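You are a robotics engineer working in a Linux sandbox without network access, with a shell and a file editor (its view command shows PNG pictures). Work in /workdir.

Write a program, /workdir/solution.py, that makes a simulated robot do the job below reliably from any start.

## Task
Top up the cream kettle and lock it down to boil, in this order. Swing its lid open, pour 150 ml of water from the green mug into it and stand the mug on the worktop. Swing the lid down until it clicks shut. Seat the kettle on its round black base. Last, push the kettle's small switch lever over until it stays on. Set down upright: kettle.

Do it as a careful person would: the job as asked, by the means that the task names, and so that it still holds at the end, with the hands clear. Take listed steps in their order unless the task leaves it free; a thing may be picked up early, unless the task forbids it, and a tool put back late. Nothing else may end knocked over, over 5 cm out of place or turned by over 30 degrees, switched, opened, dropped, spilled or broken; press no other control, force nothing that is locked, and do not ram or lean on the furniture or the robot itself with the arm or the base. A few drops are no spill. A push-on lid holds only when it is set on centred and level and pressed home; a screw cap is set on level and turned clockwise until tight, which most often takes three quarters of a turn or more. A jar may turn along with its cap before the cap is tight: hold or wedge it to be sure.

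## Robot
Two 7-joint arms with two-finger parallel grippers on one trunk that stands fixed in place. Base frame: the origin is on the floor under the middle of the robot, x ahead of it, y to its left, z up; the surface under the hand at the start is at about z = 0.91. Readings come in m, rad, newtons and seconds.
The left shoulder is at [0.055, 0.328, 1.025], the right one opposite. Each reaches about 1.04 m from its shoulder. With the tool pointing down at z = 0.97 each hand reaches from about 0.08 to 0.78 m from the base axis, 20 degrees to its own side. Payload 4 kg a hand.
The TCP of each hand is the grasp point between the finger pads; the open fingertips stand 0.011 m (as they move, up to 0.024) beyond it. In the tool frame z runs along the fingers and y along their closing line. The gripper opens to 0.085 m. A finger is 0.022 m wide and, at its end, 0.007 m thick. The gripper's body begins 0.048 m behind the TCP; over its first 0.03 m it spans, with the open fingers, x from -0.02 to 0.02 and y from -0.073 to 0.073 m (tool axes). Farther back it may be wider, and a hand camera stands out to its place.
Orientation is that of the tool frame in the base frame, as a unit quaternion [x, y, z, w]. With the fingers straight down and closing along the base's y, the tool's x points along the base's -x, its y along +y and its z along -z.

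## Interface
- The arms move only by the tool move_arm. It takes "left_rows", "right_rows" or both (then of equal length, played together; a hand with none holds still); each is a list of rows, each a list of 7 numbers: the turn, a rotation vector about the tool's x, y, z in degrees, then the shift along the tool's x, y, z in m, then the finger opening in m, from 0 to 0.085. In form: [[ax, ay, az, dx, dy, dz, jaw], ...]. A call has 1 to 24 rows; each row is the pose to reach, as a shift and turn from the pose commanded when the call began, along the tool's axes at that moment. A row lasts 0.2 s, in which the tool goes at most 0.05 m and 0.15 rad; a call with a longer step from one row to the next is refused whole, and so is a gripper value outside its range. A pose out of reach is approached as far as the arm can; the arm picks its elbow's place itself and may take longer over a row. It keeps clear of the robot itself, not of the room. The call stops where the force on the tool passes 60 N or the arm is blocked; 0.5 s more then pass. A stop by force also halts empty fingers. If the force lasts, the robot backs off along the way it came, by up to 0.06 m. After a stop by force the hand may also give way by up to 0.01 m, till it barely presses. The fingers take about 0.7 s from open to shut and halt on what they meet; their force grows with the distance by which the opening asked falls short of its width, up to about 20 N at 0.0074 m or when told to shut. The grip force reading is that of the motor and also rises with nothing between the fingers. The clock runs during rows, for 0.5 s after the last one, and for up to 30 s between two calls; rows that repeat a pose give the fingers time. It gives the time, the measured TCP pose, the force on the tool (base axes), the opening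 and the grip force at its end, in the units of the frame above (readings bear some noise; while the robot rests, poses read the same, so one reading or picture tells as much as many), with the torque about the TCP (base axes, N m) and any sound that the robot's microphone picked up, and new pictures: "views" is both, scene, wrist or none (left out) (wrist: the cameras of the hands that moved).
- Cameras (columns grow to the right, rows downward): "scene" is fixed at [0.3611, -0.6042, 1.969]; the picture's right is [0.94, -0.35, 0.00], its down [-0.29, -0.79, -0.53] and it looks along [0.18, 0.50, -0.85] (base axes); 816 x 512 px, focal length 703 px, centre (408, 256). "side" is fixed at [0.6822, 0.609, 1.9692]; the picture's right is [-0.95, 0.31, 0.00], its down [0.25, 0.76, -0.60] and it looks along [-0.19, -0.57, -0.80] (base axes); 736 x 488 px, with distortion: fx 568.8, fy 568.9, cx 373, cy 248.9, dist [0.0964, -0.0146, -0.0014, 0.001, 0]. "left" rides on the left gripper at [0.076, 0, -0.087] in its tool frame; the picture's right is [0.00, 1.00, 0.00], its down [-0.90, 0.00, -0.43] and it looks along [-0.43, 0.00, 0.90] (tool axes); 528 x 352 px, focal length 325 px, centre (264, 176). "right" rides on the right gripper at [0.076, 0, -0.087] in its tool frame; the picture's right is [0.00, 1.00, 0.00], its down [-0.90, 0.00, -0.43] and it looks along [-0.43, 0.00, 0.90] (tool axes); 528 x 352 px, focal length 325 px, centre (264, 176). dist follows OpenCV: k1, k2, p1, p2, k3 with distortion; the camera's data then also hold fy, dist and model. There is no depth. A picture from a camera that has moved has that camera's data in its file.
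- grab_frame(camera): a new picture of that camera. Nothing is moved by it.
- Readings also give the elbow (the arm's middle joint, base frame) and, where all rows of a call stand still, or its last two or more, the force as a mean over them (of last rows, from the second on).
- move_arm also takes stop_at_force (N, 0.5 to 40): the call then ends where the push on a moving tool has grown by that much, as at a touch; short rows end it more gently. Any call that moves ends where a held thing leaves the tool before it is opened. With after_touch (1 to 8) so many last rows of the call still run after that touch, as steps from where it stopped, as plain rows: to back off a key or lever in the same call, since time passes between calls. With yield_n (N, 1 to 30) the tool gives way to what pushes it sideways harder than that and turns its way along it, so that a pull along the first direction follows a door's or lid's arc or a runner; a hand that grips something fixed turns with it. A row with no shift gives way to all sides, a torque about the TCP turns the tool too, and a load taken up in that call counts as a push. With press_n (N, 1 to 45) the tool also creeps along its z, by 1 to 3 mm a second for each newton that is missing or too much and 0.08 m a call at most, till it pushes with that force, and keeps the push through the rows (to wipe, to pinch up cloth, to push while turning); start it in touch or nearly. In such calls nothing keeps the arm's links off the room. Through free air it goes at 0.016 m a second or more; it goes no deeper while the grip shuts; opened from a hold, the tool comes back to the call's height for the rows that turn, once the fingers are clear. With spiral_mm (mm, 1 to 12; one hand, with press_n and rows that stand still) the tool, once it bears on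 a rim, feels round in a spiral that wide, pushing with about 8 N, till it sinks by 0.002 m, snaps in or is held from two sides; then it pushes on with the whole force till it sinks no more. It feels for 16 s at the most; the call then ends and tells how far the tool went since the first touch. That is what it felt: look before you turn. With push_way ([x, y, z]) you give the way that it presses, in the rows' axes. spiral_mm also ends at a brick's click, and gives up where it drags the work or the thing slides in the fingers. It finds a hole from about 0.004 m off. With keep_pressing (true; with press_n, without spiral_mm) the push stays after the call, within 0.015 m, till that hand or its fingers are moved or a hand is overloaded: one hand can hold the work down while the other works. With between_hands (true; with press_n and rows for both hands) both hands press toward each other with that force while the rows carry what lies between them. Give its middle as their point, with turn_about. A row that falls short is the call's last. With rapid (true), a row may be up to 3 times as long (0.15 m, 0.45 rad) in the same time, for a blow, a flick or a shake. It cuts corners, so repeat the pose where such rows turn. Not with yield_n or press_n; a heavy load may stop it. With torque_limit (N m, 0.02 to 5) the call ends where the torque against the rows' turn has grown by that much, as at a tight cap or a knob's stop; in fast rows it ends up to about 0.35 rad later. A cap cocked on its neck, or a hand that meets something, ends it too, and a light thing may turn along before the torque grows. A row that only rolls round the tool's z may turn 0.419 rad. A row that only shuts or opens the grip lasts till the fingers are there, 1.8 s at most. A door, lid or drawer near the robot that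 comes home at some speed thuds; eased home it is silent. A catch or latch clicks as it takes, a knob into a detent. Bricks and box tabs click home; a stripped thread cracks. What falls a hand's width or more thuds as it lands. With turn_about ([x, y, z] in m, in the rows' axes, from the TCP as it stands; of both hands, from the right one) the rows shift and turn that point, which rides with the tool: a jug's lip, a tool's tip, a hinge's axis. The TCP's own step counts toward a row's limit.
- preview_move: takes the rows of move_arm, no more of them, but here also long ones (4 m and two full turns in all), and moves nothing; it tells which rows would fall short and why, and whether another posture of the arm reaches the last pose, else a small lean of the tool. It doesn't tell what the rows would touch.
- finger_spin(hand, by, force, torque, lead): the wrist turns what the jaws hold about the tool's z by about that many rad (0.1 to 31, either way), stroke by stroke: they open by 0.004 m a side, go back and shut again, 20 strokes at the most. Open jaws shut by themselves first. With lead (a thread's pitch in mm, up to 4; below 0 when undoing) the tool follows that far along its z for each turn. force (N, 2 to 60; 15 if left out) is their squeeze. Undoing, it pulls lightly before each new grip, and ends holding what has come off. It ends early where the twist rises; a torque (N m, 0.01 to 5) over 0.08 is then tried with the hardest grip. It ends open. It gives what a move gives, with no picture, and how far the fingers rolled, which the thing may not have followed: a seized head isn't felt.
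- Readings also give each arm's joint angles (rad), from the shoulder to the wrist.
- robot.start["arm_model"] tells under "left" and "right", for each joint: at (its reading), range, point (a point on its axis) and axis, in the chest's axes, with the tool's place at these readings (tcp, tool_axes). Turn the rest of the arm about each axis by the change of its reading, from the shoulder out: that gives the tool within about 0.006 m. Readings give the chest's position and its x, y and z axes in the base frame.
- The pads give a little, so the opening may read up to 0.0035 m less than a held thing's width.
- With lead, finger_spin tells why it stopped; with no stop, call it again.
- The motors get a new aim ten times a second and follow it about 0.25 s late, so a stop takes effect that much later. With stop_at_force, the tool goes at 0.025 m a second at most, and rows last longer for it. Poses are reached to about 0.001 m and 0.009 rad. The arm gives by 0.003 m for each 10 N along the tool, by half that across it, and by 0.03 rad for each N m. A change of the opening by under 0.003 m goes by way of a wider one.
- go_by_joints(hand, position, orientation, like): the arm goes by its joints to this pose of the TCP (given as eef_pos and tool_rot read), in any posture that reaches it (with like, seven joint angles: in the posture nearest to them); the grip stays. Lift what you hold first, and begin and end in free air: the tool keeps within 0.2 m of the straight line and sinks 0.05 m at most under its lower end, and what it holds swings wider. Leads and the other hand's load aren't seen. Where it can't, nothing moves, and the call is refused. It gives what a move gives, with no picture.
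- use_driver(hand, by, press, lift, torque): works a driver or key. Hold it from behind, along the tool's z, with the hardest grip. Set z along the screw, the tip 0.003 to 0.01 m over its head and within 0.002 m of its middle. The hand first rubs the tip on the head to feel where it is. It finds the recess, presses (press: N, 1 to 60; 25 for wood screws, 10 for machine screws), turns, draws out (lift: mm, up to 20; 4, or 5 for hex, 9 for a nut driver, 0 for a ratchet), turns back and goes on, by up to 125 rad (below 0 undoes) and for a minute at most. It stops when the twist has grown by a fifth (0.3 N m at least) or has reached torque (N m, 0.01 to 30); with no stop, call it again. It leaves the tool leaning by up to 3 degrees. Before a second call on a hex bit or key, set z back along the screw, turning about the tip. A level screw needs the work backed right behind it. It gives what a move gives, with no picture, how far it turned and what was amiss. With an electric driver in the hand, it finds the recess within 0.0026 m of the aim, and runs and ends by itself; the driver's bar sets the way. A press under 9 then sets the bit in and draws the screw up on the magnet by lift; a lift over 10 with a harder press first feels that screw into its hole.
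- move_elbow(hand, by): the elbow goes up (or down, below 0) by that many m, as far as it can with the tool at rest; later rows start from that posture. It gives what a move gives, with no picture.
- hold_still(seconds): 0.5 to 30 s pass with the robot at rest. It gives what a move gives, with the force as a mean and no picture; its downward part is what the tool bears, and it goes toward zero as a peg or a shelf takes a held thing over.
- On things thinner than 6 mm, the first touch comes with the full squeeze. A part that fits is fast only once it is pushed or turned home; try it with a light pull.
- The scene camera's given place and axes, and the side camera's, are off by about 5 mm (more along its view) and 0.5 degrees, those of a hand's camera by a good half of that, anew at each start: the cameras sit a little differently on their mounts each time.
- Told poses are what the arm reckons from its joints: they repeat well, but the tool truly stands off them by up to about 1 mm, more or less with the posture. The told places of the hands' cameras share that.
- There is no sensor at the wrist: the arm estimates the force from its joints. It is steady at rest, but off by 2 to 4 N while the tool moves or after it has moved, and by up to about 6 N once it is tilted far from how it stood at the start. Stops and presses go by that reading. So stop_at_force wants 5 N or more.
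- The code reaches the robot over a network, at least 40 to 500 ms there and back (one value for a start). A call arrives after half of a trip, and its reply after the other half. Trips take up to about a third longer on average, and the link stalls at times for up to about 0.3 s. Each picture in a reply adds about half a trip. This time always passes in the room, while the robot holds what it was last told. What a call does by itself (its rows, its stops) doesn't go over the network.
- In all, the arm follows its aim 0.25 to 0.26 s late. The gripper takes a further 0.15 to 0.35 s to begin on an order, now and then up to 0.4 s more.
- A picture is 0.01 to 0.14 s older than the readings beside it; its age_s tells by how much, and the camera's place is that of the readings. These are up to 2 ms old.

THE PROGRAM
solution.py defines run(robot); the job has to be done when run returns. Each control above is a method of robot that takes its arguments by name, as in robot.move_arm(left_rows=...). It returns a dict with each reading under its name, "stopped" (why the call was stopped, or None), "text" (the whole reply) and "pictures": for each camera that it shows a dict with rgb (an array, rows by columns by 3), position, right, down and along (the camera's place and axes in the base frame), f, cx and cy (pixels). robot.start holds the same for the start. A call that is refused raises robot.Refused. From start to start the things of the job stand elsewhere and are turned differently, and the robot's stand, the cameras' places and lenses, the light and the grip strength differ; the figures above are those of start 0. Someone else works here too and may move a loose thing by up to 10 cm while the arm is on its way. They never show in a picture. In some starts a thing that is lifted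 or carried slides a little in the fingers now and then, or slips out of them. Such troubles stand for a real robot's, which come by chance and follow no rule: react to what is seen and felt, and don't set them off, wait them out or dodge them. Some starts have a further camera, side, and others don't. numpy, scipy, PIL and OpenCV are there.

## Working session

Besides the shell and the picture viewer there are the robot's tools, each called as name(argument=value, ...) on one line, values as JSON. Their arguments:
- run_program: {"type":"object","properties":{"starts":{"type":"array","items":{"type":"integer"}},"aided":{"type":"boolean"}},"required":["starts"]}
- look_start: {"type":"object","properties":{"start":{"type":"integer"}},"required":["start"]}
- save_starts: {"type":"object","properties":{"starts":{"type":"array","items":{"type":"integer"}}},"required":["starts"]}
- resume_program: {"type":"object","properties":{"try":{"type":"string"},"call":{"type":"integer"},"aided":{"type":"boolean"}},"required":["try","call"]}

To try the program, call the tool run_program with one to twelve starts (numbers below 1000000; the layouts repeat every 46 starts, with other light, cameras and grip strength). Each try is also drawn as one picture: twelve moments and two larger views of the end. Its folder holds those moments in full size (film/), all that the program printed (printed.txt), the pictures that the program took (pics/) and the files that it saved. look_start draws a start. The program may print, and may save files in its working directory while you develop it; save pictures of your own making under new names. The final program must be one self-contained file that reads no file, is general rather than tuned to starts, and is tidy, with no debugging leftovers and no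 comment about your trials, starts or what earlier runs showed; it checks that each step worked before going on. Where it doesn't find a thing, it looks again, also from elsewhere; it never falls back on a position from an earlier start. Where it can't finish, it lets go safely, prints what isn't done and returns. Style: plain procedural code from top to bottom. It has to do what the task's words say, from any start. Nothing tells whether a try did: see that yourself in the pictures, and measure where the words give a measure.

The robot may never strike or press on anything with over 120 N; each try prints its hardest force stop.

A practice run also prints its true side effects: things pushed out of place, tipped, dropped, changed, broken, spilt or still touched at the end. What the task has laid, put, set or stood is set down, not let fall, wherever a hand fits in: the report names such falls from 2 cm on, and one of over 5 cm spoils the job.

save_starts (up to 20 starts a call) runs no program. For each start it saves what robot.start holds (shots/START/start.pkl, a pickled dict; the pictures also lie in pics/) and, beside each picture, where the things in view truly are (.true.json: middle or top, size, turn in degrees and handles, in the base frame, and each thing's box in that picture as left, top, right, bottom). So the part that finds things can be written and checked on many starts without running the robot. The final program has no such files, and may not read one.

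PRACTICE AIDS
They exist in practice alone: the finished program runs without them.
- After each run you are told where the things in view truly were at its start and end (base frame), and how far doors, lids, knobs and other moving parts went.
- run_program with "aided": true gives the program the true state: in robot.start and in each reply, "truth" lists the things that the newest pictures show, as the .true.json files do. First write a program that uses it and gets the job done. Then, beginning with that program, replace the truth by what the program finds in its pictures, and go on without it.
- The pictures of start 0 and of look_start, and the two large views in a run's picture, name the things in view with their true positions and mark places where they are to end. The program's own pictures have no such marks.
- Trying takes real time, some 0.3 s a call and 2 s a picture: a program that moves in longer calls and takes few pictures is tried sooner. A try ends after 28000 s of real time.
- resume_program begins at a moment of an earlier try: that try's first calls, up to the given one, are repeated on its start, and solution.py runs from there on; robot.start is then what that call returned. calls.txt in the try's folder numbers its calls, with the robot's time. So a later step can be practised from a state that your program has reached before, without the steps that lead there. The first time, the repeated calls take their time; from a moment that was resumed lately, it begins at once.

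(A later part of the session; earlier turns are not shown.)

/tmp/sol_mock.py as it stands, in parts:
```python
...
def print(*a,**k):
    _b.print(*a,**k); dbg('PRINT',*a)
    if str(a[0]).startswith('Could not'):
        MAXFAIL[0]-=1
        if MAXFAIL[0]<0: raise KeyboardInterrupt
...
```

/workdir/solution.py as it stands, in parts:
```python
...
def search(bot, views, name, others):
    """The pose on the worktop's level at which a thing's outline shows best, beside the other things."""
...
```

```bash
cd /workdir; sed -n 1,520p solution.py
```

```text
"""Top up the kettle from the green mug, shut it, seat it on its base and switch it on."""

import collections
import contextlib
import functools
import heapq
import itertools
from types import SimpleNamespace

import cv2
import numpy as np
from scipy import ndimage
from scipy.spatial.transform import Rotation

HANDS = ("left", "right")
AHEAD, LEFT, UP = np.eye(3)
WORKTOP_Z = 0.91
TRIES = 10
JAW_OPEN = 0.085
SHOULDER_TORQUE = 34.8
ELBOW_SWIVELS = (0, -35, 35, -65, 65)
LEVEL_ELBOW_SWIVELS = (-85, 85)
CAMERA_AT = np.array([0.076, 0.0, -0.087])
CAMERA_ALONG = np.array([-0.4306, 0.0, 0.9025])

# Kettle frame: origin under the middle of the body, x toward the handle, z up.
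KETTLE_RADIUS = 0.0775
KNOB = np.array([-0.0128, 0.0, 0.2225])
KNOB_WIDTH = HANDLE_WIDTH = 0.0236
HINGE = np.array([0.0616, 0.0, 0.199])
LID_OPEN = np.radians(82)
LID_OVERRUN = np.radians(2)
KETTLE_RIM_Z = 0.196
KETTLE_HANDLE = np.array([[0.061, 0, 0.179], [0.103, 0, 0.180], [0.122, 0, 0.162],
                          [0.1255, 0, 0.064], [0.109, 0, 0.044], [0.080, 0, 0.0365]])
HANDLE_TOP = np.array([0.092, 0.0, 0.181])
LEVER_BEARING = np.radians(-60)
LEVER_PIVOT = np.array([0.072, 0.0, 0.022])
LEVER_PADDLE = np.array([0.116, 0.0, 0.026])
LEVER_ON = np.radians(14)
KETTLE_LOAD = (1.5, (-0.09, 0, 0))
HOOK_ROLL = np.radians(11)
HOOK_RISE = 0.014

# Mug frame: origin under the middle of the body, x toward the handle, z up.
MUG_RADIUS = 0.039
MUG_HEIGHT = 0.095
MUG_RIM = (0.0383, 0.0975)
MUG_BORE = 0.0352
MUG_FLOOR_Z = 0.011
MUG_LOAD = (0.46, (0, 0, 0))
MUG_LIFT = 0.226
POUR_PITCH = np.radians(22)
POUR_LEAD = np.radians(4.3)
WANTED_ML = 150
SPARE_ML = 10

BASE_RADIUS = 0.0895
BASE_RIM_Z = 0.023
BASE_SEAT_Z = 0.017
SEAT_PLAY = 0.011
HOVER = 0.018

# Kitchen frame: origin at the worktop's front left corner, x toward the wall.
SINK = np.array([[0.092, -0.782, 0], [0.597, -0.782, 0], [0.597, -1.312, 0], [0.092, -1.312, 0]])
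PLUG = np.array([0.61, -0.3, 0.17])

# Weights of red, green and blue that tell a part from the light worktop.
TINTS = {"light": (0, 0, 0), "bright": (0.8, 0.8, 0.8), "dark": (-0.5, -0.5, -0.5), "cream": (3, 1, -4),
         "green": (-1.6, 1.6, -0.8), "brown": (1.5, -1.5, -1), "rim": (4, -6, 2), "water": (-3.5, -0.7, 2.1),
         "blind": (np.nan,) * 3}
LOOSE_THINGS = ("mug", "mill", "kettle", "base")
ROUND_PARTS = {"kitchen": 2, "kettle": 3, "mug": 2, "base": 1, "mill": 2}

# How far off a pose may be: three shifts and three turns.
FIXED_CAMERA_DOUBT = [0.006] * 3 + [0.008] * 3
HAND_CAMERA_DOUBT = [0.002] * 3 + [0.005] * 3
STANDING_DOUBT = [0.02, 0.02, 0, 0, 0, 0.2]
ROUND_DOUBT = [0.02, 0.02, 0, 0, 0, 0]
LEVEL_DOUBT = [0.001, 0.001, 0.01, 0, 0, 0]
CARRIED_DOUBT = [0.003] * 3 + [0.03] * 3
LOOSE_DOUBT = [0.02] * 3 + [0.2] * 3

# Poses (x, y, yaw) that suit the arms' reach.
HANDY_KETTLE = (0.54, -0.09, np.radians(-98))
HANDY_MUG = (0.53, 0.18, np.radians(40))
TURNING_PLACE = (0.5, -0.27, 0.0)
BEFORE_FAR_BASE = (0.68, -0.09, np.radians(-128))


class Setback(Exception):
    """A step did not work out this time."""


def changed(record, **fields):
    return SimpleNamespace(**{**vars(record), **fields})


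# ---------------------------------------------------------------- geometry
# A pose is a 4 x 4 matrix; the helpers also take stacks of them.

def unit(v):
    v = np.asarray(v, float)
    return v / np.maximum(np.linalg.norm(v, axis=-1, keepdims=True), 1e-12)


def wrap(angle):
    return (angle + np.pi) % (2 * np.pi) - np.pi


def heading(angle):
    return np.stack([np.cos(angle), np.sin(angle), np.zeros_like(angle, float)], -1)


def bearing(v):
    return np.arctan2(v[..., 1], v[..., 0])


def degrees_range(first, last, step):
    return np.radians(np.arange(first, last + 1, step))


def yaw_of(pose):
    return bearing(axis(pose, 0))


def place(pose):
    return pose[..., :3, 3]


def axis(pose, index):
    return pose[..., :3, index]


def make_pose(at=(0, 0, 0), turn=(0, 0, 0)):
    pose = np.eye(4)
    pose[:3, :3] = cv2.Rodrigues(np.array(turn, float))[0]
    pose[:3, 3] = at
    return pose


def turn_about(point, turn):
    return make_pose(point, turn) @ make_pose(-np.asarray(point, float))


def pose_along(at, z, x):
    """The pose at a point whose z axis is given and whose x axis is as near to x as can be."""
    z = unit(z)
    x = unit(x - z * np.dot(x, z))
    pose = np.eye(4)
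    pose[:3] = np.column_stack([x, np.cross(z, x), z, at])
    return pose


def tool_pose(at, course, pitch, roll=0.0):
    """The tool pointing along a course and pitched down; without roll its camera is on top."""
    level = np.array([[0, 0, 1, 0], [0, -1, 0, 0], [1, 0, 0, 0], [0, 0, 0, 1]])
    return make_pose(at, UP * course) @ make_pose(turn=LEFT * pitch) @ level @ make_pose(turn=UP * roll)


def standing(x, y, yaw=0.0, height=0.0):
    return make_pose([x, y, WORKTOP_Z + height], UP * yaw)


def raised(pose, height):
    return make_pose(UP * height) @ pose


def backed(pose, distance):
    return pose @ make_pose(-UP * distance)


def apply(pose, points):
    points = np.asarray(points, float)
    shift = place(pose) if points.ndim == 1 else place(pose)[..., None, :]
    return points @ np.swapaxes(pose[..., :3, :3], -1, -2) + shift


def turn_between(a, b):
    """Rotation vector, in base axes, from pose a to pose b."""
    return Rotation.from_matrix(b[..., :3, :3] @ np.swapaxes(a[..., :3, :3], -1, -2)).as_rotvec()


def gap_between(a, b):
    return np.linalg.norm(place(b) - place(a), axis=-1), np.linalg.norm(turn_between(a, b), axis=-1)


def in_steps(poses, step, turn):
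    """Poses along the straight legs between the given ones, without the first."""
    out = []
    for a, b in zip(poses[:-1], poses[1:]):
        distance, angle = gap_between(a, b)
        count = max(1, int(np.ceil(max(np.max(distance) / step, np.max(angle) / turn))))
        whole_turn = turn_between(a, b)
        for share in np.arange(1, count + 1) / count:
            pose = a + (b - a) * share
            pose[..., :3, :3] = Rotation.from_rotvec(whole_turn * share).as_matrix() @ a[..., :3, :3]
            out.append(pose)
    return out


# ---------------------------------------------------------------- arm kinematics

def read_arm(start, hand):
    model = start["arm_model"][hand]
    chest = np.eye(4)
    chest[:3] = np.column_stack([*start["chest axes"], start["chest position"]])
    points = apply(chest, model["point"] + [model["tcp"]])
    axes = unit(np.array(model["axis"]) @ chest[:3, :3].T)
    tool = chest @ pose_along(model["tcp"], model["tool_axes"][2], model["tool_axes"][0])
    low, high = np.array(model["range"]).T
    low[3] = max(low[3], 0.25)
    return SimpleNamespace(at=np.array(model["at"]), low=low, high=high, foot=points[0], axes=axes,
                           links=np.diff(points, axis=0), tool=tool[:3, :3],
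                           shoulder=np.array([*points[0, :2], points[1, 2]]),
                           skews=np.array([np.cross(np.eye(3), a) for a in axes]))


def forward(arm, joints):
    """Tool poses, joint points and joint axes for rows of joint angles."""
    angles = np.atleast_2d(joints) - arm.at
    count = len(angles)
    sines, cosines = np.sin(angles)[..., None, None], np.cos(angles)[..., None, None]
    turns = np.eye(3) + sines * arm.skews + (1 - cosines) * (arm.skews @ arm.skews)
    points, axes = np.empty((2, count, 7, 3))
    rotation, point = np.eye(3), arm.foot
    for i in range(7):
        points[:, i], axes[:, i] = point, rotation @ arm.axes[i]
        rotation = rotation @ turns[:, i]
        point = point + rotation @ arm.links[i]
    tools = np.tile(np.eye(4), (count, 1, 1))
    tools[:, :3, :3], tools[:, :3, 3] = rotation @ arm.tool, point
    return tools, points, axes


def follow(arm, joints, targets, rounds=2):
    """The nearest joint angles that reach the targets, and by how much they fall short."""
    bending = [1, 3, 5]
    for done in range(rounds + 1):
        tools, points, axes = forward(arm, joints)
        twist = np.cross(tools[:, :3, :3], targets[..., :3, :3], axis=-2).sum(-1) / 2
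        miss = np.concatenate([place(targets) - place(tools), 0.3 * twist], 1)
        if done == rounds:
            return joints, np.linalg.norm(miss, axis=1)
        rates = np.concatenate([np.cross(axes, place(tools)[:, None] - points), 0.3 * axes], 2)
        change = (rates @ np.linalg.solve(np.swapaxes(rates, 1, 2) @ rates + 1e-4 * np.eye(6), miss[..., None]))[..., 0]
        joints = joints + change / np.maximum(1, np.abs(change).max(1, keepdims=True) / 0.4)
        joints[:, bending] = np.clip(joints[:, bending], arm.low[bending], arm.high[bending])


def postures(arm, targets, swivels):
    """Joint angles for the targets, with the elbow swung out of its highest place by the swivels."""
    (tool,), (points,), (axes,) = forward(arm, np.zeros(7))
    upper, fore, palm = np.linalg.norm(np.diff([points[1], points[3], points[5], place(tool)], axis=0), axis=1)
    rest = pose_along(UP, UP, np.cross(axes[3], UP))[:3, :3]
    signs = np.sign(axes @ (UP + axes[3]))
    span = place(targets) - palm * axis(targets, 2) - arm.shoulder
    length = np.clip(np.linalg.norm(span, axis=1), upper - fore + 0.01, upper + fore - 0.002)
    along = unit(span)
    across = unit(np.cross(UP, along))
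    hinge = across * np.cos(swivels)[:, None] + np.cross(along, across) * np.sin(swivels)[:, None]
    rise = np.arccos((upper ** 2 + length ** 2 - fore ** 2) / (2 * upper * length))
    bend = np.arccos((length ** 2 - upper ** 2 - fore ** 2) / (2 * upper * fore))
    bone = Rotation.from_rotvec(-hinge * rise[:, None]).apply(along)
    upper_arm = np.stack([np.cross(hinge, bone), hinge, bone], -1)
    forearm = upper_arm @ Rotation.from_rotvec(LEFT * bend[:, None]).as_matrix()
    wrist = np.swapaxes(forearm, 1, 2) @ targets[:, :3, :3] @ tool[:3, :3].T @ rest
    return signs * np.column_stack([*ball_joint(rest.T @ upper_arm), bend, *ball_joint(wrist)])


def ball_joint(m):
    """The angles about z, y and z that make up the rotations."""
    return np.arctan2(m[:, 1, 2], m[:, 0, 2]), np.arccos(m[:, 2, 2].clip(-1, 1)), np.arctan2(m[:, 2, 1], -m[:, 2, 0])


def twins(tracks):
    """The four joint tracks (shoulder or wrist turned over) that give the arm the same shapes."""
    out = []
    for shoulder, wrist in itertools.product((0, 1), repeat=2):
        twin = tracks * [1, 1 - 2 * shoulder, 1, 1, 1, 1 - 2 * wrist, 1]
        twin = twin + np.pi * np.array([shoulder, 0, shoulder, 0, wrist, 0, wrist])
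        out.append(twin + wrap(twin[0]) - twin[0])
    return np.array(out)


def shoulder_strain(arm, joints, load):
    """The share of the shoulder's torque that it takes to hold a load: a mass at a point of the tool's frame."""
    tools, points, axes = forward(arm, joints)
    levers = np.stack([points[:, 3], points[:, 5], place(tools), apply(tools, load[1])], -1) - points[:, 1, :, None]
    moments = np.cross(levers @ [1.98, 1.96, 1.08, load[0]], 9.81 * UP)
    return np.abs((moments * axes[:, 1]).sum(1)) / SHOULDER_TORQUE


# ---------------------------------------------------------------- clearance
# The arms and their loads are sets of balls (x, y, z, radius); the room is a list of solids.

def block(pose, low, high):
    low, high = np.array(low), np.array(high)
    return "block", pose @ make_pose((low + high) / 2), (high - low) / 2


def drum(pose, foot_radius, top_radius, height):
    return "drum", pose, (foot_radius, top_radius, height)


def rod(a, b, radius):
    return "rod", make_pose(a), (np.subtract(b, a), radius)


def distance_to(solid, points):
    kind, pose, size = solid
    local = (points - place(pose)) @ pose[:3, :3]
    if kind == "rod":
        span, radius = size
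        share = np.clip(local @ span / (span @ span), 0, 1)
        return np.linalg.norm(local - share[..., None] * span, axis=-1) - radius
    if kind == "block":
        outside = np.moveaxis(np.abs(local) - size, -1, 0)
    else:
        foot_radius, top_radius, height = size
        radius = np.interp(local[..., 2], [0, height], [foot_radius, top_radius])
        outside = np.array([np.hypot(local[..., 0], local[..., 1]) - radius,
                            np.abs(local[..., 2] - height / 2) - height / 2])
    return np.sqrt((np.maximum(outside, 0) ** 2).sum(0)) + np.minimum(outside.max(0), 0)


def room_for(solids, centres, radii):
    """Least distance, up to 0.1 m, between the solids and each row of balls."""
    least = np.full(len(centres), 0.1)
    low, high = centres.min(0), centres.max(0)
    reach = np.linalg.norm(high - low, axis=1) / 2 + radii + 0.1
    for solid in solids:
        near = distance_to(solid, (low + high) / 2) < reach
        if near.any():
            least = np.minimum(least, (distance_to(solid, centres[:, near]) - radii[near]).min(1))
    return least


def fingertip(jaw):
    """How far the fingertips stand beyond the TCP."""
    return 0.024 - 0.013 * (jaw / JAW_OPEN) ** 2.5


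def finger_balls(jaw):
    tip, half = fingertip(jaw), jaw / 2
    one = np.array([[0, half + 0.004, tip - 0.008, 0.011], [0, half + 0.008, tip - 0.028, 0.013],
                    [0, half + 0.016, tip - 0.050, 0.017]])
    return np.vstack([one, one * [1, -1, 1, 1]])


def palm_balls(jaw):
    paired = np.array([[0, 0.040 + 0.18 * jaw, -0.066, 0.020], [0, 0.018, -0.070, 0.024],
                       [0.056, 0.026, -0.150, 0.027]])
    single = [[0.083, 0, -0.100, 0.023], [0.053, 0, -0.115, 0.015], [-0.038, 0, -0.102, 0.028]]
    trunk = [[0, 0, -depth, 0.042] for depth in (0.115, 0.15, 0.19, 0.23, 0.27)]
    return np.vstack([paired, paired * [1, -1, 1, 1], single, trunk])


def link_balls(points, axes):
    shoulder, elbow, wrist = points[:, 1], points[:, 3], points[:, 5]
    centres = [shoulder + (elbow - shoulder) * share for share in (0.55, 0.7, 0.85)]
    centres += [elbow + side * 0.03 * axes[:, 3] for side in (-1, 1)]
    centres += [elbow + (wrist - elbow) * share for share in (0.2, 0.4, 0.6, 0.8)]
    centres += [wrist + side * 0.028 * axes[:, 5] for side in (-1, 1)]
    return np.stack(centres, 1), np.array([0.058] * 5 + [0.052] * 4 + [0.043] * 2)


def kitchen_solids(corner):
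    """Wall, microwave, tap and plug, from the worktop's front left corner."""
    return [block(corner, (0.62, -2, -1), (1.2, 2, 2)), block(corner, (0.09, 0.08, -0.1), (0.62, 0.7, 0.215)),
            block(corner, (0.33, -1.14, 0), (0.62, -1.01, 0.37)),
            block(corner, PLUG - 0.02, PLUG + 0.02)]


def lid_pose(kettle, lid):
    return kettle @ turn_about(HINGE, LEFT * lid)


def lid_solids(kettle, lid):
    top = lid_pose(kettle, lid)
    return [drum(top @ make_pose([0.003, 0, KETTLE_RIM_Z]), 0.06, 0.04, 0.014),
            rod(*apply(top, [KNOB - 0.012 * UP, KNOB - 0.004 * UP]), 0.012)]


def kettle_solids(kettle, lid):
    handle = apply(kettle, KETTLE_HANDLE[[0, 1, 2, 3, 5]])
    spout = apply(kettle, [[-0.045, 0, 0.17], [-0.068, 0, 0.186]])
    return [drum(kettle, 0.079, 0.063, KETTLE_RIM_Z), rod(*spout, 0.014), *lid_solids(kettle, lid),
            block(kettle @ make_pose(turn=UP * LEVER_BEARING), (0.07, -0.014, 0.016), (0.127, 0.014, 0.028)),
            *[rod(a, b, 0.012) for a, b in zip(handle[:-1], handle[1:])]]


def mug_solids(mug):
    return [drum(mug, MUG_RADIUS, MUG_RADIUS, MUG_HEIGHT), block(mug, (0.03, -0.007, 0.02), (0.076, 0.007, 0.083))]


def kettle_balls():
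    foot = 0.056 * heading(degrees_range(0, 330, 30)) + 0.021 * UP
    handle = np.linspace(KETTLE_HANDLE[2], KETTLE_HANDLE[3], 5)
    tips = [0.113 * heading(LEVER_BEARING) + 0.022 * UP, [-0.067, 0, 0.186]]
    centres = np.vstack([foot, handle, tips, 0.08 * UP, 0.15 * UP])
    return np.column_stack([centres, [0.024] * 12 + [0.016] * 7 + [0.074, 0.071]])


def mug_balls():
    ring = 0.026 * heading(degrees_range(0, 300, 60))
    centres = np.vstack([ring + 0.012 * UP, ring + 0.083 * UP, [[0, 0, 0.048], [0.055, 0, 0.04], [0.055, 0, 0.065]]])
    return np.column_stack([centres, [0.016] * 12 + [0.041, 0.022, 0.022]])


def robot_solids(bot, hand):
    """The parts of the robot that this hand's arm has to keep away from."""
    other = other_hand(hand)
    (tool,), (points,), _ = forward(bot.arm[other], bot.joints[other])
    solids = [rod(arm.shoulder - 0.4 * UP, arm.shoulder - 0.01 * UP, 0.065) for arm in bot.arm.values()]
    solids += [rod((-0.08, 0, 0.7), (-0.08, 0, 1.5), 0.04), rod((-0.03, -0.04, 1.54), (-0.03, 0.04, 1.54), 0.1),
               block(np.eye(4), (-0.2, -0.45, 0), (0.16, 0.45, 0.75)),
               rod(points[1], points[3], 0.07), rod(points[3], points[5], 0.065),
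               rod(points[5], apply(tool, [0, 0, -0.03]), 0.055),
               block(tool, (-0.056, -0.075, -0.17), (0.1, 0.075, -0.04))]
    return solids


def other_hand(hand):
    return HANDS[hand == "left"]


def things_solids(bot, *without):
    """All that stands above the worktop, but for the things named."""
    makers = {"kitchen": kitchen_solids, "mug": mug_solids, "kettle": lambda pose: kettle_solids(pose, bot.lid),
              "base": lambda pose: [drum(pose, BASE_RADIUS, BASE_RADIUS, BASE_RIM_Z)],
              "mill": lambda pose: [drum(pose, 0.032, 0.026, 0.182)]}
    return [solid for name, pose in bot.things.items() if name not in without for solid in makers[name](pose)]


def ground_solid(bot):
    """The kitchen units; until they are found, all that lies below the kettle's height."""
    if "kitchen" in bot.things:
        return block(bot.things["kitchen"], (0, -2, -1), (0.7, 0.8, 0))
    return block(standing(0.25, 0), (0, -2, -1), (1, 2, 0.23))


def surroundings(bot, hand, *without):
    return robot_solids(bot, hand) + things_solids(bot, *without) + [ground_solid(bot)]


def arm_room(arm, joints, solids, tool_balls, link_solids=()):
    """Clearance of the whole arm from the solids, and of its links alone from the link solids."""
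    tools, points, axes = forward(arm, joints)
    return np.minimum(room_for(solids, apply(tools, tool_balls[:, :3]), tool_balls[:, 3]),
                      room_for([*solids, *link_solids], *link_balls(points, axes)) - 0.015)


def hand_balls(jaw):
    return np.vstack([finger_balls(jaw), palm_balls(jaw)])


# ---------------------------------------------------------------- judging paths

def rate(bot, hand, plans, solids, jaw, link_solids=(), load=None, swivels=ELBOW_SWIVELS):
    """The plans whose paths of tool poses the arm can follow, each with its cost and its first joint angles."""
    plans = [plan for plan in plans if np.isfinite(plan.cost)]
    if not plans:
        return plans
    arm, balls = bot.arm[hand], hand_balls(jaw)
    legs = np.swapaxes(np.repeat([plan.path for plan in plans], len(swivels), 0), 0, 1)
    joints = postures(arm, legs[0], np.tile(np.radians(swivels), len(plans)))
    steps = [legs[0], *in_steps(legs, 0.05, 0.25)]
    tracks = np.zeros((len(steps), len(joints), 7))
    room, strain = np.full(len(joints), 0.1), np.zeros(len(joints))
    alive = np.arange(len(joints))
    for i, targets in enumerate(steps):
        joints, miss = follow(arm, joints, targets[alive], 2 if i else 3)
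        tracks[i, alive] = joints
        room[alive] = np.minimum(room[alive], arm_room(arm, joints, solids, balls, link_solids))
        if load:
            strain[alive] = np.maximum(strain[alive], shoulder_strain(arm, joints, load))
        good = (miss < 0.002) & (room[alive] > 0.008) & (strain[alive] < 1.1)
        joints, alive = joints[good], alive[good]
        if not len(alive):
            return []
    tracks = twins(tracks[:, alive])
    slack = np.minimum(tracks - arm.low, arm.high - tracks).min(1) / [2.5, 1, 2.5, 1, 2.5, 1, 2.5]
    costs = (2 * np.exp(-slack / 0.15).sum(-1) + 3 * np.exp(-room[alive] / 0.02)
             + np.interp(strain[alive], [0.85, 0.93, 1.1], [0, 0.7, 12])
             + 0.1 * np.abs(np.diff(tracks, axis=1)).max(-1).sum(1)
             + 0.15 * np.abs(tracks[:, 0] - bot.joints[hand]).max(-1))
    costs[slack.min(-1) < 0.04] = np.inf
    rated = {}
    for column in np.argsort(-costs.min(0)):
        twin, number = costs[:, column].argmin(), alive[column] // len(swivels)
        if np.isfinite(costs[twin, column]):
            rated[number] = changed(plans[number], hand=hand, jaw=jaw, joints=tracks[twin, 0, column],
                                    cost=plans[number].cost + costs[twin, column])
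    return list(rated.values())


def joint_route(bot, hand, goal, margin):
    """The shortest chain of joint angles to the goal that keeps a margin from all things, or None."""
    arm, start, balls = bot.arm[hand], bot.joints[hand], hand_balls(bot.jaw[hand])
    own, others = robot_solids(bot, hand), things_solids(bot) + [ground_solid(bot)]

    def room(joints):
        return np.minimum(arm_room(arm, joints, own, balls) + 0.025, arm_room(arm, joints, others, balls))

    def clear(joints):
        away = np.abs(joints[:, None] - [start, goal]).max(-1)
        return room(joints) > np.minimum(margin, (ends - 0.004 + 0.06 * away).min(1))

    ends = room(np.array([start, goal]))
    line = np.linspace(start, goal, 6)
    tools = forward(arm, line)[0]
    shifts = itertools.product((0, -0.1), (0, -0.1, 0.1), (0, 0.06, 0.14, 0.25), (0, 0.08))
    targets = np.vstack([make_pose(shift) @ backed(tools, back) for *shift, back in shifts])
    stops = follow(arm, np.tile(line, (len(targets) // len(line), 1)), targets, 5)[0]
    stops = np.vstack([stops, stops + np.random.default_rng(0).normal(0, 0.3, stops.shape)])
    stops = stops[clear(stops) & (stops > arm.low + 0.1).all(1) & (stops < arm.high - 0.1).all(1)]
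    stops = np.vstack([start, goal, stops])
    to_goal = np.abs(stops - goal).max(1) + 0.25 * (np.arange(len(stops)) != 1)
    queue, reached, checks = [(0, 0, [0])], set(), 0
```

```bash
cd /workdir; python3 - <<'E'
import random, os, re
used={int(re.search(r'start(\d+)',d).group(1)) for d in os.listdir('runs') if 'start' in d}
random.seed(20261224)
out=[];lay=set()
while len(out)<12:
    s=random.randrange(1000,1000000)
    if s in used or s%46 in lay: continue
    out.append(s);lay.add(s%46)
print(out,[s%46 for s in out])
E
sed -n 520,1080p solution.py
```

```text
[121071, 412754, 898981, 796310, 518685, 632147, 542356, 900843, 714960, 778609, 544231, 178966] [45, 42, 3, 4, 35, 15, 16, 25, 28, 13, 5, 26]
    queue, reached, checks = [(0, 0, [0])], set(), 0
    while queue and checks < 1500:
        _, length, way = heapq.heappop(queue)
        if way[-1] in reached:
            continue
        checks += 1
        a, b = stops[way[-2:][0]], stops[way[-1]]
        if not clear(np.linspace(a, b, int(np.abs(b - a).max() / 0.04) + 2)).all():
            continue
        if way[-1] == 1:
            return list(stops[way[1:]])
        reached.add(way[-1])
        lengths = length + 0.25 + np.abs(stops - b).max(1) + 0.1 * np.linalg.norm(stops - b, axis=1)
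        for stop in set(range(len(stops))) - reached:
            heapq.heappush(queue, (lengths[stop] + to_goal[stop], lengths[stop], way + [stop]))
    return None


# ---------------------------------------------------------------- moving

def note(bot, reply):
    """Keep the readings of a reply."""
    for hand in HANDS:
        bot.joints[hand] = np.array(reply[hand + "_joint angles"])
        bot.tool[hand] = make_pose(reply[hand + "_eef_pos"], Rotation.from_quat(reply[hand + "_tool_rot"]).as_rotvec())
        bot.width[hand] = reply[hand + "_gripper_width"]
        bot.force[hand] = np.array(reply.get(hand + "_mean force", reply[hand + "_ft_force"]))
    bot.clicks += "click" in str(reply.get("heard", ""))
    return reply


def play(bot, hand, poses, jaw=None, **options):
    """Send one row for each pose; gives the reason if the hand did not get to the last one."""
    if jaw is not None:
        bot.jaw[hand] = jaw
    for first in range(0, len(poses), 24):
        chunk = np.array(poses[first:first + 24])
        moves = np.linalg.inv(bot.aim[hand]) @ chunk
        rows = np.column_stack([Rotation.from_matrix(moves[:, :3, :3]).as_rotvec(degrees=True), place(moves),
                                np.full(len(moves), bot.jaw[hand])])
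        reply = note(bot, bot.robot.move_arm(**{hand + "_rows": rows.tolist()}, **options))
        if reply["stopped"] or "out of reach" in reply["text"]:
            bot.aim[hand] = bot.tool[hand]
            return reply["stopped"] or "out of reach"
        bot.aim[hand] = chunk[-1]
    return None


def glide(bot, hand, poses, jaw=None, speed=0.15, spin=0.6):
    """Move the tool in straight legs through the poses, at the speed (m/s) and spin (rad/s)."""
    reason = play(bot, hand, in_steps([bot.aim[hand], *poses], 0.2 * speed, 0.2 * spin), jaw)
    if reason:
        raise Setback(f"the {hand} hand was stopped: {reason}")


def feel(bot, hand, poses, force, speed=0.025):
    """Move slowly through the poses; tells whether a push of that force ended the move."""
    return bool(play(bot, hand, in_steps([bot.aim[hand], *poses], 0.2 * speed, 0.04), stop_at_force=force))


def set_jaw(bot, hand, jaw):
    play(bot, hand, [bot.aim[hand]], jaw)


def pause(bot, seconds):
    note(bot, bot.robot.hold_still(seconds=seconds))


def swing(bot, hand, goal):
    """Go straight to the joint angles, in parts that keep the tool near a line; tells whether the arm got there."""
    start = bot.joints[hand]
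    tools = forward(bot.arm[hand], np.linspace(start, goal, 15))[0]
    ends = place(tools[[0, -1]])
    short = np.abs(goal - start).max() < 0.3
    if short or (distance_to(rod(ends[0], ends[1] + 1e-6, 0), place(tools)).max() < 0.14
                 and place(tools)[:, 2].min() > ends[:, 2].min() - 0.03):
        try:
            reply = note(bot, bot.robot.go_by_joints(
                hand=hand, position=ends[1].tolist(), like=goal.tolist(),
                orientation=Rotation.from_matrix(tools[-1, :3, :3]).as_quat().tolist()))
        except bot.robot.Refused:
            if short:
                return False
        else:
            bot.aim[hand] = bot.tool[hand] if reply["stopped"] else tools[-1]
            if reply["stopped"]:
                raise Setback(f"the {hand} arm was stopped: {reply['stopped']}")
            return np.abs(goal - bot.joints[hand]).max() < 0.3
    return swing(bot, hand, (start + goal) / 2) and swing(bot, hand, goal)


def travel(bot, hand, goal):
    """Bring the empty arm to the joint angles through free air."""
    for margin in (0.04, 0.03, 0.025):
        route = joint_route(bot, hand, goal, margin)
        if route and all(swing(bot, hand, stop) for stop in route):
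            pause(bot, 0.6)
            return
        play(bot, hand, in_steps([bot.aim[hand], raised(bot.aim[hand], 0.04)], 0.02, 1))
    raise Setback(f"the {hand} arm found no free way")


def rest(bot, hand):
    if np.abs(bot.joints[hand] - bot.rest[hand]).max() > 0.3:
        travel(bot, hand, bot.rest[hand])


def looking_at(target, course, pitch, distance, roll=0.0):
    """The tool pose whose camera looks at the target along a course, pitched down, from a distance."""
    pose = tool_pose(target, course, pitch - np.cos(roll) * np.arccos(CAMERA_ALONG[2]), roll)
    return pose @ make_pose(-CAMERA_AT - distance * CAMERA_ALONG)


def resting_joints(bot, hand):
    """A posture out of the other arm's way, from which the hand's camera sees the worktop before the robot."""
    side = 1 if hand == "right" else -1
    plans = [new_plan([looking_at([0.6, -0.06 * side, WORKTOP_Z], np.radians(course) * side, np.radians(pitch), 0.72)],
                      abs(course - 60) / 20 + abs(pitch - 48) / 10) for course in (50, 60) for pitch in (48, 54)]
    return cheapest(rate(bot, hand, plans, surroundings(bot, hand), JAW_OPEN)).joints


def wake(robot):
    """The program's state: what the robot reads, what it was told, and what it has found."""
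    bot = SimpleNamespace(robot=robot, arm={hand: read_arm(robot.start, hand) for hand in HANDS}, joints={}, tool={},
                          width={}, force={}, clicks=0, things={}, unseen=[], lid=0.0, lever=0.0, mugful=None,
                          poured=0.0, presses=0, plan=None, planned={}, cameras=[*robot.start["pictures"]], casts={})
    note(bot, robot.start)
    bot.aim = dict(bot.tool)
    bot.jaw = {hand: min(JAW_OPEN, bot.width[hand]) for hand in HANDS}
    bot.rest = {hand: resting_joints(bot, hand) for hand in HANDS}
    return bot


# ---------------------------------------------------------------- what things look like
# A thing is drawn as convex parts, each a tint and a cloud of corners.

def lathe(*profile):
    """Corners of a round part, from its radii and heights."""
    return np.vstack([radius * heading(degrees_range(0, 350, 10)) + height * UP for radius, height in profile])


def box(low, high):
    return np.array(list(itertools.product(*zip(low, high))))


def tubes(tint, line, radius):
    ball = lathe(*radius * heading(degrees_range(-90, 90, 30))[:, :2])[::3]
    return [(tint, np.vstack([a + ball, b + ball])) for a, b in zip(line[:-1], line[1:])]


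def moved(pose, parts):
    return [(tint, apply(pose, corners)) for tint, corners in parts]


def lever_pose(kettle, lever):
    return kettle @ make_pose(turn=UP * LEVER_BEARING) @ turn_about(LEVER_PIVOT, LEFT * lever)


@functools.cache
def drawings(lid, lever):
    """The parts of each thing in its own frame, the round ones first."""
    rim = lathe((0.06, KETTLE_RIM_Z))
    cover = np.maximum(lathe((0.0595, 0.197), (0.0595, 0.2), (0.04, 0.206), (0.01, 0.209)), [-0.04, -1, 0])
    paddle = LEVER_PADDLE + box((-0.018, -0.012, -0.006), (0.01, 0.012, 0))
    ear = 0.032 * heading(degrees_range(-90, 90, 30))[:, [0, 2, 1]] + [0.0395, 0, 0.054]
    return {"kitchen": [("bright", box((0, -1.5, 0), (0.62, 0, 0))), ("dark", SINK)],
            "mug": [("green", lathe((0.036, 0), (0.04, MUG_HEIGHT))), ("light", lathe(MUG_RIM)),
                    *tubes("green", ear, 0.0055)],
            "mill": [("brown", lathe((0.028, 0), (0.017, 0.12))), ("brown", lathe((0.02, 0.125), (0.02, 0.165)))],
            "kettle": [("dark", lathe((KETTLE_RADIUS, 0), (KETTLE_RADIUS, 0.013))),
                       ("cream", lathe((0.0765, 0.013), (0.06, 0.19))),
                       ("dark", rim), ("dark", np.vstack([rim[15:22], [-0.077, 0, 0.194]])),
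                       *tubes("dark", KETTLE_HANDLE, 0.0115), ("dark", apply(lever_pose(np.eye(4), lever), paddle)),
                       ("dark", apply(lid_pose(np.eye(4), lid), cover))],
            "base": [("dark", lathe((BASE_RADIUS, 0), (BASE_RADIUS, BASE_RIM_Z)))]}


def blinds(bot, **things):
    """The parts of the robot, of the kitchen and of the things given, as far as they may hide something."""
    microwave = [("blind", box((0.09, 0.08, 0), (0.5, 0.55, 0.21)))]
    parts = moved(bot.things["kitchen"], microwave) if "kitchen" in bot.things else []
    for name, pose in things.items():
        parts += [("blind", corners) for _, corners in moved(pose, drawings(bot.lid, bot.lever)[name])]
    for hand in HANDS:
        _, (points,), _ = forward(bot.arm[hand], bot.joints[hand])
        half, tip = bot.width[hand] / 2, fingertip(max(bot.width[hand], 0))
        pad = box((-0.013, half - 0.002, tip - 0.04), (0.013, half + 0.012, tip + 0.002))
        links = np.vstack([box((-0.017, half - 0.002, tip - 0.045), (0.017, half + 0.028, tip - 0.035)),
                           box((-0.021, 0, -0.09), (0.021, 0.068, -0.08))])
        fingers = [("blind", corners * [1, side, 1]) for corners in (pad, links) for side in (-1, 1)]
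        camera = ("blind", box((0.03, -0.025, -0.17), (0.1, 0.025, -0.088)))
        parts += moved(bot.tool[hand], [*fingers, camera, ("blind", lathe((0.04, -0.08), (0.055, -0.3)))])
        parts += tubes("blind", points[[1, 3, 5]], 0.06)
    return parts


# ---------------------------------------------------------------- edges in pictures

def take_view(bot, camera):
    """A new picture without colour cast or distortion, and the camera's pose (x right, y down, z along)."""
    shot = bot.robot.grab_frame(camera=camera)["pictures"][camera]
    lens = np.array([[shot["f"], 0, shot["cx"] - 0.5], [0, shot.get("fy", shot["f"]), shot["cy"] - 0.5], [0, 0, 1]])
    rgb = cv2.undistort(np.float32(shot["rgb"]), lens, np.array(shot.get("dist", [0.0] * 5)))
    rgb = cv2.GaussianBlur(rgb, (0, 0), 0.7)
    grey = rgb.mean(2, keepdims=True)
    cast = bot.casts.setdefault(camera, np.median((rgb / (grey + 1))[grey[..., 0] >= np.median(grey)], axis=0))
    pose = pose_along(shot["position"], shot["along"], np.array(shot["right"]))
    return SimpleNamespace(rgb=rgb / cast, lens=lens, pose=pose,
                           doubt=HAND_CAMERA_DOUBT if camera in HANDS else FIXED_CAMERA_DOUBT)


def depth_of(view, points):
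    return (points - place(view.pose)) @ axis(view.pose, 2)


def project(view, points):
    rays = (points - place(view.pose)) @ view.pose[:3, :3] @ view.lens.T
    return np.float32(rays[..., :2] / np.maximum(rays[..., 2:], 1e-4))


def colours_at(view, points):
    """The colours at rows of points; outside the picture they are not numbers."""
    return cv2.remap(view.rgb, project(view, points), None, cv2.INTER_LINEAR, borderValue=[np.nan] * 3)


def numbers_at(view, canvas, points):
    return cv2.remap(canvas, project(view, points), None, cv2.INTER_NEAREST, borderValue=1)


def outline(view, things, hiding=(), faint=False):
    """The edges that the things' parts would show: points, directions across them, tints, and the things' numbers."""
    eye, canvas = place(view.pose), np.zeros(view.rgb.shape[:2], np.uint8)
    parts = [(owner, *part) for owner, parts in enumerate([*things, hiding]) for part in parts]
    parts.sort(key=lambda part: -np.linalg.norm(part[2].mean(0) - eye) - (part[1] == "bright"))
    rows = [np.zeros((0, 8))]
    for number, (owner, tint, corners) in enumerate(parts, 2):
        corners = corners[depth_of(view, corners) > 0.03]
        if len(corners) > 2:
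            loop = corners[cv2.convexHull(project(view, corners), returnPoints=False)[:, 0]]
            cv2.fillConvexPoly(canvas, np.int32(8 * project(view, loop)), number, shift=3)
            sides = np.roll(loop, -1, 0) - loop
            ends = np.cumsum(np.linalg.norm(sides, axis=1))
            stations = np.arange(0.002, ends[-1] * (tint != "blind"), 0.02 if ends[-1] > 1 else 0.004)
            side = np.searchsorted(ends, stations)
            points = loop[side] + sides[side] + unit(sides[side]) * (stations - ends[side])[:, None]
            rows.append(np.column_stack([points, unit(np.cross(sides[side], points - eye)),
                                         np.tile([number, owner], (len(side), 1))]))
    points, across, (numbers, owners) = np.vstack(rows)[:, :3], np.vstack(rows)[:, 3:6], np.vstack(rows)[:, 6:].T
    grain = depth_of(view, points) / view.lens[0, 0]
    tints = np.array([TINTS[tint] for tint in ("light", "blind", *(part[1] for part in parts))])
    inner, outer = (numbers_at(view, canvas, np.array([[eye, *(points + side * grain[:, None] * across)]]))[0, 1:]
                    for side in (-0.6, 1.3))
    steps = tints[inner] - tints[outer]
    shown = (inner == numbers) & (np.abs(steps).sum(1) > 0) & ((steps != TINTS["cream"]).any(1) | faint)
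    return SimpleNamespace(points=points[shown], across=across[shown], tints=steps[shown], grain=grain[shown],
                           owners=owners[shown].astype(int), canvas=canvas)


def find_edges(view, edges, reach):
    """How far off each point of an outline the picture's edge lies, and how plainly it shows (0 to 1)."""
    if not len(edges.points):
        return np.zeros((2, 0))
    offsets, gap = np.linspace(-reach, reach, 33), np.maximum(1.5 * edges.grain, reach / 16)[:, None]
    inner, outer = (colours_at(view, edges.points[:, None] + (offsets + side * gap)[..., None] * edges.across[:, None])
                    for side in (-1, 1))
    light = np.nan_to_num(np.maximum(inner, outer).mean(2)).max(1, keepdims=True) + 10
    contrast = np.nan_to_num(((inner - outer) * edges.tints[:, None]).sum(2)) / light
    best = (contrast * (1 - 0.3 * (offsets / reach) ** 2)).argmax(1)
    return offsets[best], np.clip(4 * contrast[np.arange(len(best)), best] - 0.5, 0, 1) * (best % 32 > 0)


def evidence(views, parts, others, reach):
    """The number of points of the parts' outlines that have an edge near them, less those that have none."""
    outlines = [(view, outline(view, [parts], others)) for view in views]
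    return sum((2 * find_edges(view, edges, reach)[1] - 1)[edges.owners == 0].sum() for view, edges in outlines)


def adjusted(pose, change):
    """The pose shifted by the first three numbers and turned on the spot by the last three."""
    return make_pose(change[:3]) @ turn_about(place(pose), change[3:]) @ pose


def edge_rates(edges, centre):
    """How fast each point of an outline moves across it, for three shifts and three turns about a centre."""
    return np.hstack([edges.across, np.cross(edges.points - centre, edges.across)])


def fit(views, poses, parts, doubts, hiding=(), reaches=(0.018, 0.009, 0.005, 0.003)):
    """Move things and cameras, within their doubts, till the outlines lie on the pictures' edges.

    Gives the things' poses, the views, and for each thing how many points of its outline fit and do not fit.
    """
    count, doubts = len(poses), np.concatenate([*doubts, *(view.doubt for view in views)])
    changes = np.zeros((count + len(views), 6))
    for reach in reaches:
        things = [moved(adjusted(*pair), drawing) for *pair, drawing in zip(poses, changes, parts)]
        found = []
        for number, view in enumerate(views, count):
            view = changed(view, pose=adjusted(view.pose, changes[number]))
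            edges = outline(view, things, hiding)
            rates = np.zeros((len(edges.points), *changes.shape))
            rates[np.arange(len(rates)), edges.owners] = edge_rates(edges, place(np.array(poses))[edges.owners])
            rates[:, number] = -edge_rates(edges, place(view.pose))
            found.append([rates.reshape(-1, changes.size), *find_edges(view, edges, reach), edges.grain, edges.owners])
        rates, offsets, plain, grain, owners = map(np.concatenate, zip(*found))
        wanted, misses, noise = offsets + rates @ changes.ravel(), 0 * offsets, np.hypot(0.0005, 0.4 * grain)
        for leeway in reach * np.array([1, 0.5, 0.3, 0.2, 0.1]):
            weighted = (rates * doubts).T * plain / (3 * noise) ** 2 / (1 + (misses / (leeway + noise)) ** 2) ** 2
            changes = doubts * np.linalg.solve(weighted @ (rates * doubts) + np.eye(len(doubts)), weighted @ wanted)
            misses, changes = wanted - rates @ changes, changes.reshape(-1, 6)
    fitting = plain * (np.abs(misses) < 0.001 + 2 * noise)
    return ([adjusted(*pair) for pair in zip(poses, changes)],
            [changed(view, pose=adjusted(view.pose, change)) for view, change in zip(views, changes[count:])],
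            np.column_stack([np.bincount(owners, share, count) for share in (fitting, 1 - fitting)]))


def best_turned(views, pose, parts, hiding, reach, least_gain=0):
    """The pose, turned on the spot to where the parts' outlines show best, if that gains enough."""
    poses = [pose @ make_pose(turn=UP * turn) for turn in degrees_range(0, 350, 10)]
    scores = [evidence(views, moved(turned, parts), hiding, reach) for turned in poses]
    return poses[np.argmax(scores)] if max(scores) > scores[0] + least_gain else pose


def search(bot, views, name, others):
    """The pose on the worktop's level at which a thing's outline shows best, beside the other things."""
    parts, hiding = drawings(bot.lid, bot.lever)[name], blinds(bot, **others)
    middle = standing(0.3, 0.3) if name == "kitchen" else standing(0.6, -0.05)
    spots = place(middle) + np.mgrid[-0.45:0.45:0.008, -0.5:0.5:0.008, 0:1].reshape(3, -1).T
    scores = np.zeros(len(spots))
    for view in views:
        edges = outline(view, [moved(middle, parts[:ROUND_PARTS[name]])], faint=True)
        eye, hidden = place(view.pose), outline(view, [], hiding).canvas
        some = slice(0, None, len(edges.points) // 60 + 1)
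        if len(edges.points):
            turns = (bearing(spots - eye) - bearing(place(middle) - eye)) * (name != "kitchen")
            turns = np.swapaxes(Rotation.from_rotvec(UP * turns[:, None]).as_matrix(), 1, 2)
            sides = [spots[:, None] + (edges.points - place(middle) + side * edges.across)[some] @ turns
                     for side in (-0.007, 0.007)]
            inner, outer = (colours_at(view, points) for points in sides)
            contrast = ((inner - outer) * edges.tints[some]).sum(2) / (np.maximum(inner, outer).sum(2) / 3 + 10)
            shown = numbers_at(view, hidden, sides[0]) == 0
            scores += (np.nan_to_num(np.clip(contrast, -0.3, 0.7) - 0.1) * shown).mean(1)
    pose = make_pose(spots[scores.argmax()])
    return best_turned(views, pose, parts, hiding, 0.009) if len(parts) > ROUND_PARTS[name] else pose


# ---------------------------------------------------------------- finding things

def off_base(things):
    return np.linalg.norm((place(things["kettle"]) - place(things["base"]))[:2])


def refit(bot, views, things, carried):
    """Fit the things at once and tell how the lid stands; gives the poses of those that the pictures bear out."""
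    names, parts, hiding = list(things), drawings(bot.lid, bot.lever), blinds(bot)
    doubts = {name: ROUND_DOUBT if name in ("base", "mill") else STANDING_DOUBT for name in names}
    doubts.update(dict.fromkeys(carried.keys() & doubts, CARRIED_DOUBT))
    if {"kettle", "base"} <= things.keys() - carried and off_base(things) < 2 * BASE_RADIUS:
        doubts["kettle"] = LOOSE_DOUBT
    poses, views, counts = fit(views, list(things.values()), [parts[name] for name in names], doubts.values(), hiding)
    if "kettle" in names and counts[names.index("kettle"), 0] > 80:
        *body, lid = moved(poses[names.index("kettle")], drawings(LID_OPEN, bot.lever)["kettle"])
        bot.lid = LID_OPEN * (evidence(views, [lid], body + hiding, 0.005) + 10 * np.sign(bot.lid - 0.1) > 0)
    seen = {name: pose for name, pose, (good, bad) in zip(names, poses, counts)
            if good > 1.5 * bad + (-10 if name in bot.things else 20)}
    if "mug" in seen.keys() - carried:
        mug = seen.pop("mug")
        seen["mug"] = best_turned(views, mug, parts["mug"], blinds(bot, **seen), 0.006, 12)
    return seen


def observe(bot, **carried):
    """Take pictures, and find again what is no longer where it was; gives the poses, also of what is carried.

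    A thing that shows nowhere stays in the arms' way where it was last seen.
    """
    views = [take_view(bot, camera) for camera in bot.cameras]
    if "kitchen" not in bot.things:
        bot.things = refit(bot, views, {"kitchen": search(bot, views, "kitchen", {})}, carried)
    before = dict(bot.things)
    known = {name: pose for name, pose in {**before, **carried}.items() if name != "kitchen"}
    seen = known and refit(bot, views, known, carried)
    lost = [name for name in LOOSE_THINGS if name not in {**carried, **seen}]
    for name in lost:
        bot.things.pop(name, None)
        seen[name] = search(bot, views, name, {**carried, **seen})
    if lost:
        seen = refit(bot, views, seen, carried)
    bot.things = {**before, **{name: pose for name, pose in seen.items() if name not in carried}}
    bot.unseen = [name for name in lost if name not in seen]
    return seen


def missing(bot):
    return [name for name in ("kitchen", "kettle", "mug", "base") if name not in bot.things or name in bot.unseen]


def survey(bot):
    """Find the things of the job, and look from other places for those that do not show."""
    observe(bot)
    for x, y in itertools.product((0.45, 0.7), (0.2, -0.25)):
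        if missing(bot):
            with contextlib.suppress(Setback):
                begin(bot, best_plan(bot, plan_view, [x, y, WORKTOP_Z], 0.55), "worktop")
            observe(bot)
    if missing(bot):
        raise Setback("no " + " and no ".join(missing(bot)) + " is in sight")


def check_places(bot):
    """Make sure that nothing has been moved since the step was planned."""
    for name, pose in bot.planned.items():
        if gap_between(pose, bot.things[name])[0] > 0.025:
            raise Setback(f"the {name} is not where it was")


def look(bot, name, **carried):
    """Make sure that the thing named is there, and that all stands as it did when the step was planned."""
    if name not in observe(bot, **carried):
        raise Setback(f"the {name} is no longer in sight")
    check_places(bot)
    if gap_between(bot.planned[name], bot.things[name])[1] > 0.25:
        raise Setback(f"the {name} has been turned")


def gauge(bot, hand, mug):
    """The pose of the mug in the fingers, near the one given, and how many millilitres it holds."""
    views, doubt = [changed(take_view(bot, hand), doubt=np.zeros(6))], LOOSE_DOUBT[:5] + [0]
    rim, water = [("rim", lathe(MUG_RIM))], [("water", lathe((MUG_BORE, 0)))]
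    fits = [fit(views, [raised(mug, -sunk)], [rim], [doubt], (), (0.012, 0.008, 0.004, 0.002, 0.001))
            for sunk in (0, 0.012)]
    (mug,), _, ((good, _),) = max(fits, key=lambda result: result[2][0, 0])
    if good < 15:
        raise Setback("the mug's rim does not show between the fingers")
    levels = [make_pose(apply(mug, UP * level)) for level in np.arange(MUG_FLOOR_Z, 0.085, 0.002)]
    surface = max(levels, key=lambda pose: evidence(views, moved(pose, water), (), 0.0012))
    blue = views[0].rgb[..., 2]
    glints = ndimage.binary_dilation(blue > 1.1 * ndimage.grey_opening(blue, 7), iterations=3)
    views[0].rgb[glints] = np.nan
    (surface,), _, _ = fit(views, [surface], [water], [LEVEL_DOUBT], (), (0.003, 0.002, 0.001))
    level = place(np.linalg.inv(mug) @ surface)[2]
    return mug, 1e6 * np.pi * MUG_BORE ** 2 * (level - MUG_FLOOR_Z)


def flat_grid(reach):
    """A level square of points, a millimetre apart."""
    x, y = np.mgrid[-reach:reach + 1, -reach:reach + 1] / 1000
    return np.stack([x, y, 0 * x], -1)


def lamp_is_lit(bot, hand):
    """Whether the hand's camera shows a bright dot on the lever's paddle, with dark all round it."""
    paddle = apply(lever_pose(bot.things["kettle"], LEVER_ON), LEVER_PADDLE + flat_grid(20))
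    blue = np.nan_to_num(colours_at(take_view(bot, hand), paddle)[..., 2])
    ring = np.abs(np.linalg.norm(flat_grid(7), axis=-1) - 0.0065) < 0.0007
    return (blue > 1.5 * ndimage.maximum_filter(blue, footprint=ring, mode="constant", cval=255) + 30).any()


# ---------------------------------------------------------------- ways to do each step
# A grip is a tool pose in the frame of the thing that is gripped. Each planner gives the plans that one hand
# can carry out; a path begins with a far and a near place to look from, followed by the grip.

def new_plan(path, cost=0.0, **details):
    return SimpleNamespace(path=path, cost=cost, **details)


def cheapest(plans):
    return min(plans, key=lambda plan: plan.cost, default=new_plan([], np.inf))


def supposing(bot, **things):
    """The state as it would be if the things named stood as given, or were gone."""
    return changed(bot, things={name: pose for name, pose in {**bot.things, **things}.items() if pose is not None})


def best_plan(bot, planner, *arguments, **things):
    """The cheapest plan of either hand, the other one resting, if the things named stood as given."""
    state, plans = supposing(bot, **things), []
    for hand in HANDS:
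        plans += planner(changed(state, joints={**bot.rest, hand: bot.joints[hand]}), hand, *arguments)
    return cheapest(plans)


def way_in(pose, distance):
    return [raised(backed(pose, distance + 0.03), 0.06), backed(pose, distance), pose]


def rooms_along(poses, balls, solids):
    return room_for(solids, apply(np.array([poses[0], *in_steps(poses, 0.03, 0.2)]), balls[:, :3]), balls[:, 3])


def passage_cost(poses, balls, solids, room=0.012):
    """What it costs to move a thing through the poses, keeping that much room unless it has less to begin with."""
    rooms = rooms_along(poses, balls, solids)
    spare = rooms.min() - min(room, rooms[0] - 0.004)
    return 2 * np.exp(-spare / 0.02) if spare > 0 else np.inf


def plan_view(bot, hand, target, distance):
    """Hold the hand's camera over a point."""
    plans = [new_plan([looking_at(target, course, np.radians(pitch), distance)], abs(pitch - 75) / 30)
             for course in degrees_range(0, 330, 30) for pitch in (55, 75)]
    return rate(bot, hand, plans, surroundings(bot, hand), JAW_OPEN)


def plan_lid(bot, hand, first, last):
    """Swing the lid by its knob, which pivots between the finger pads, from one angle to the other."""
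    kettle, angles = bot.things["kettle"], np.linspace(first, last, 13)
    plans = []
    for course, shut, opened in itertools.product(degrees_range(0, 330, 30), (64, 90, 116), (64, 90, 116)):
        pitches = np.radians(np.interp(angles, [0, LID_OPEN], [shut, opened]))
        arc = [lid_pose(kettle, angle) @ backed(tool_pose(KNOB, course, pitch), 0.0155)
               for angle, pitch in zip(angles, pitches)]
        path = way_in(arc[0], 0.05) + arc[1:-1] + way_in(arc[-1], 0.05)[::-1]
        plans.append(new_plan(path, 0.3 * abs(np.sin(course))))
    return rate(bot, hand, plans, surroundings(bot, hand, "kettle"), 0.045, kettle_solids(kettle, LID_OPEN))


def plan_slide(bot, hand, goal):
    """Slide and turn the kettle on the worktop by the top of its handle, or draw it nearer by its knob."""
    kettle = bot.things["kettle"]
    shift, short_way = place(goal) - place(kettle), wrap(yaw_of(goal) - yaw_of(kettle))
    pitches = (30, 50) if bot.lid else (55, 80, 105)
    grips = [(make_pose(HANDLE_TOP, AHEAD * np.radians(lean)) @ tool_pose(0 * UP, np.pi, np.radians(pitch), roll),
              abs(lean) / 80 + abs(pitch - 80) / 100)
             for pitch, lean, roll in itertools.product(pitches, (-40, -20, 0, 20, 40), (0, np.pi))]
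    if not bot.lid and abs(short_way) < 0.3 and shift @ axis(kettle, 0) < 0:
        grips += [(backed(tool_pose(KNOB, course, np.radians(pitch)), 0.0165), 3.0)
                  for course in degrees_range(-60, 60, 30) for pitch in (50, 64)]
    plans = []
    for turn in short_way + 2 * np.pi * np.array([-1, 0, 1]):
        if abs(turn) < np.radians(220):
            way = np.array([make_pose(place(kettle) + share * shift, UP * (yaw_of(kettle) + share * turn))
                            for share in np.linspace(0, 1, 11)])
            passage = passage_cost(way, kettle_balls(), things_solids(bot, "kettle"))
            plans += [new_plan([*way_in(kettle @ grip, 0.06), *way[1:-1] @ grip, *way_in(goal @ grip, 0.06)[::-1]],
                               cost + passage, thing="kettle", goal=goal) for grip, cost in grips]
    return rate(bot, hand, plans, surroundings(bot, hand, "kettle"), 0.05)


def mug_grip(course, pitch):
    return tool_pose([0, 0, np.interp(pitch, np.radians([20, 50]), [0.060, 0.074])], course, pitch)


@functools.cache
def courses_past_handle(pitch):
    """The courses along which the open hand can go round the mug's body."""
    return [course for course in degrees_range(-180, 165, 15)
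            if rooms_along([backed(mug_grip(course, pitch), back) for back in (0, 0.02, 0.04, 0.06)],
                           hand_balls(JAW_OPEN), mug_solids(np.eye(4))[1:]).min() > 0.005]


def plan_mug_shift(bot, hand, goal):
    """Stand the mug elsewhere, lifting it no higher than it must."""
    mug, in_the_way, plans = bot.things["mug"], things_solids(bot, "mug"), []
    cost, lift = min((number + passage_cost([raised(mug, lift), raised(goal, lift)], mug_balls(), in_the_way), lift)
                     for number, lift in enumerate((0.015, 0.045)))
    for pitch in np.radians([35, 50, 65, 80]):
        for course in courses_past_handle(pitch):
            grip = mug_grip(course, pitch)
            up, down = ([*way_in(pose @ grip, 0.07), raised(pose @ grip, lift)] for pose in (mug, goal))
```

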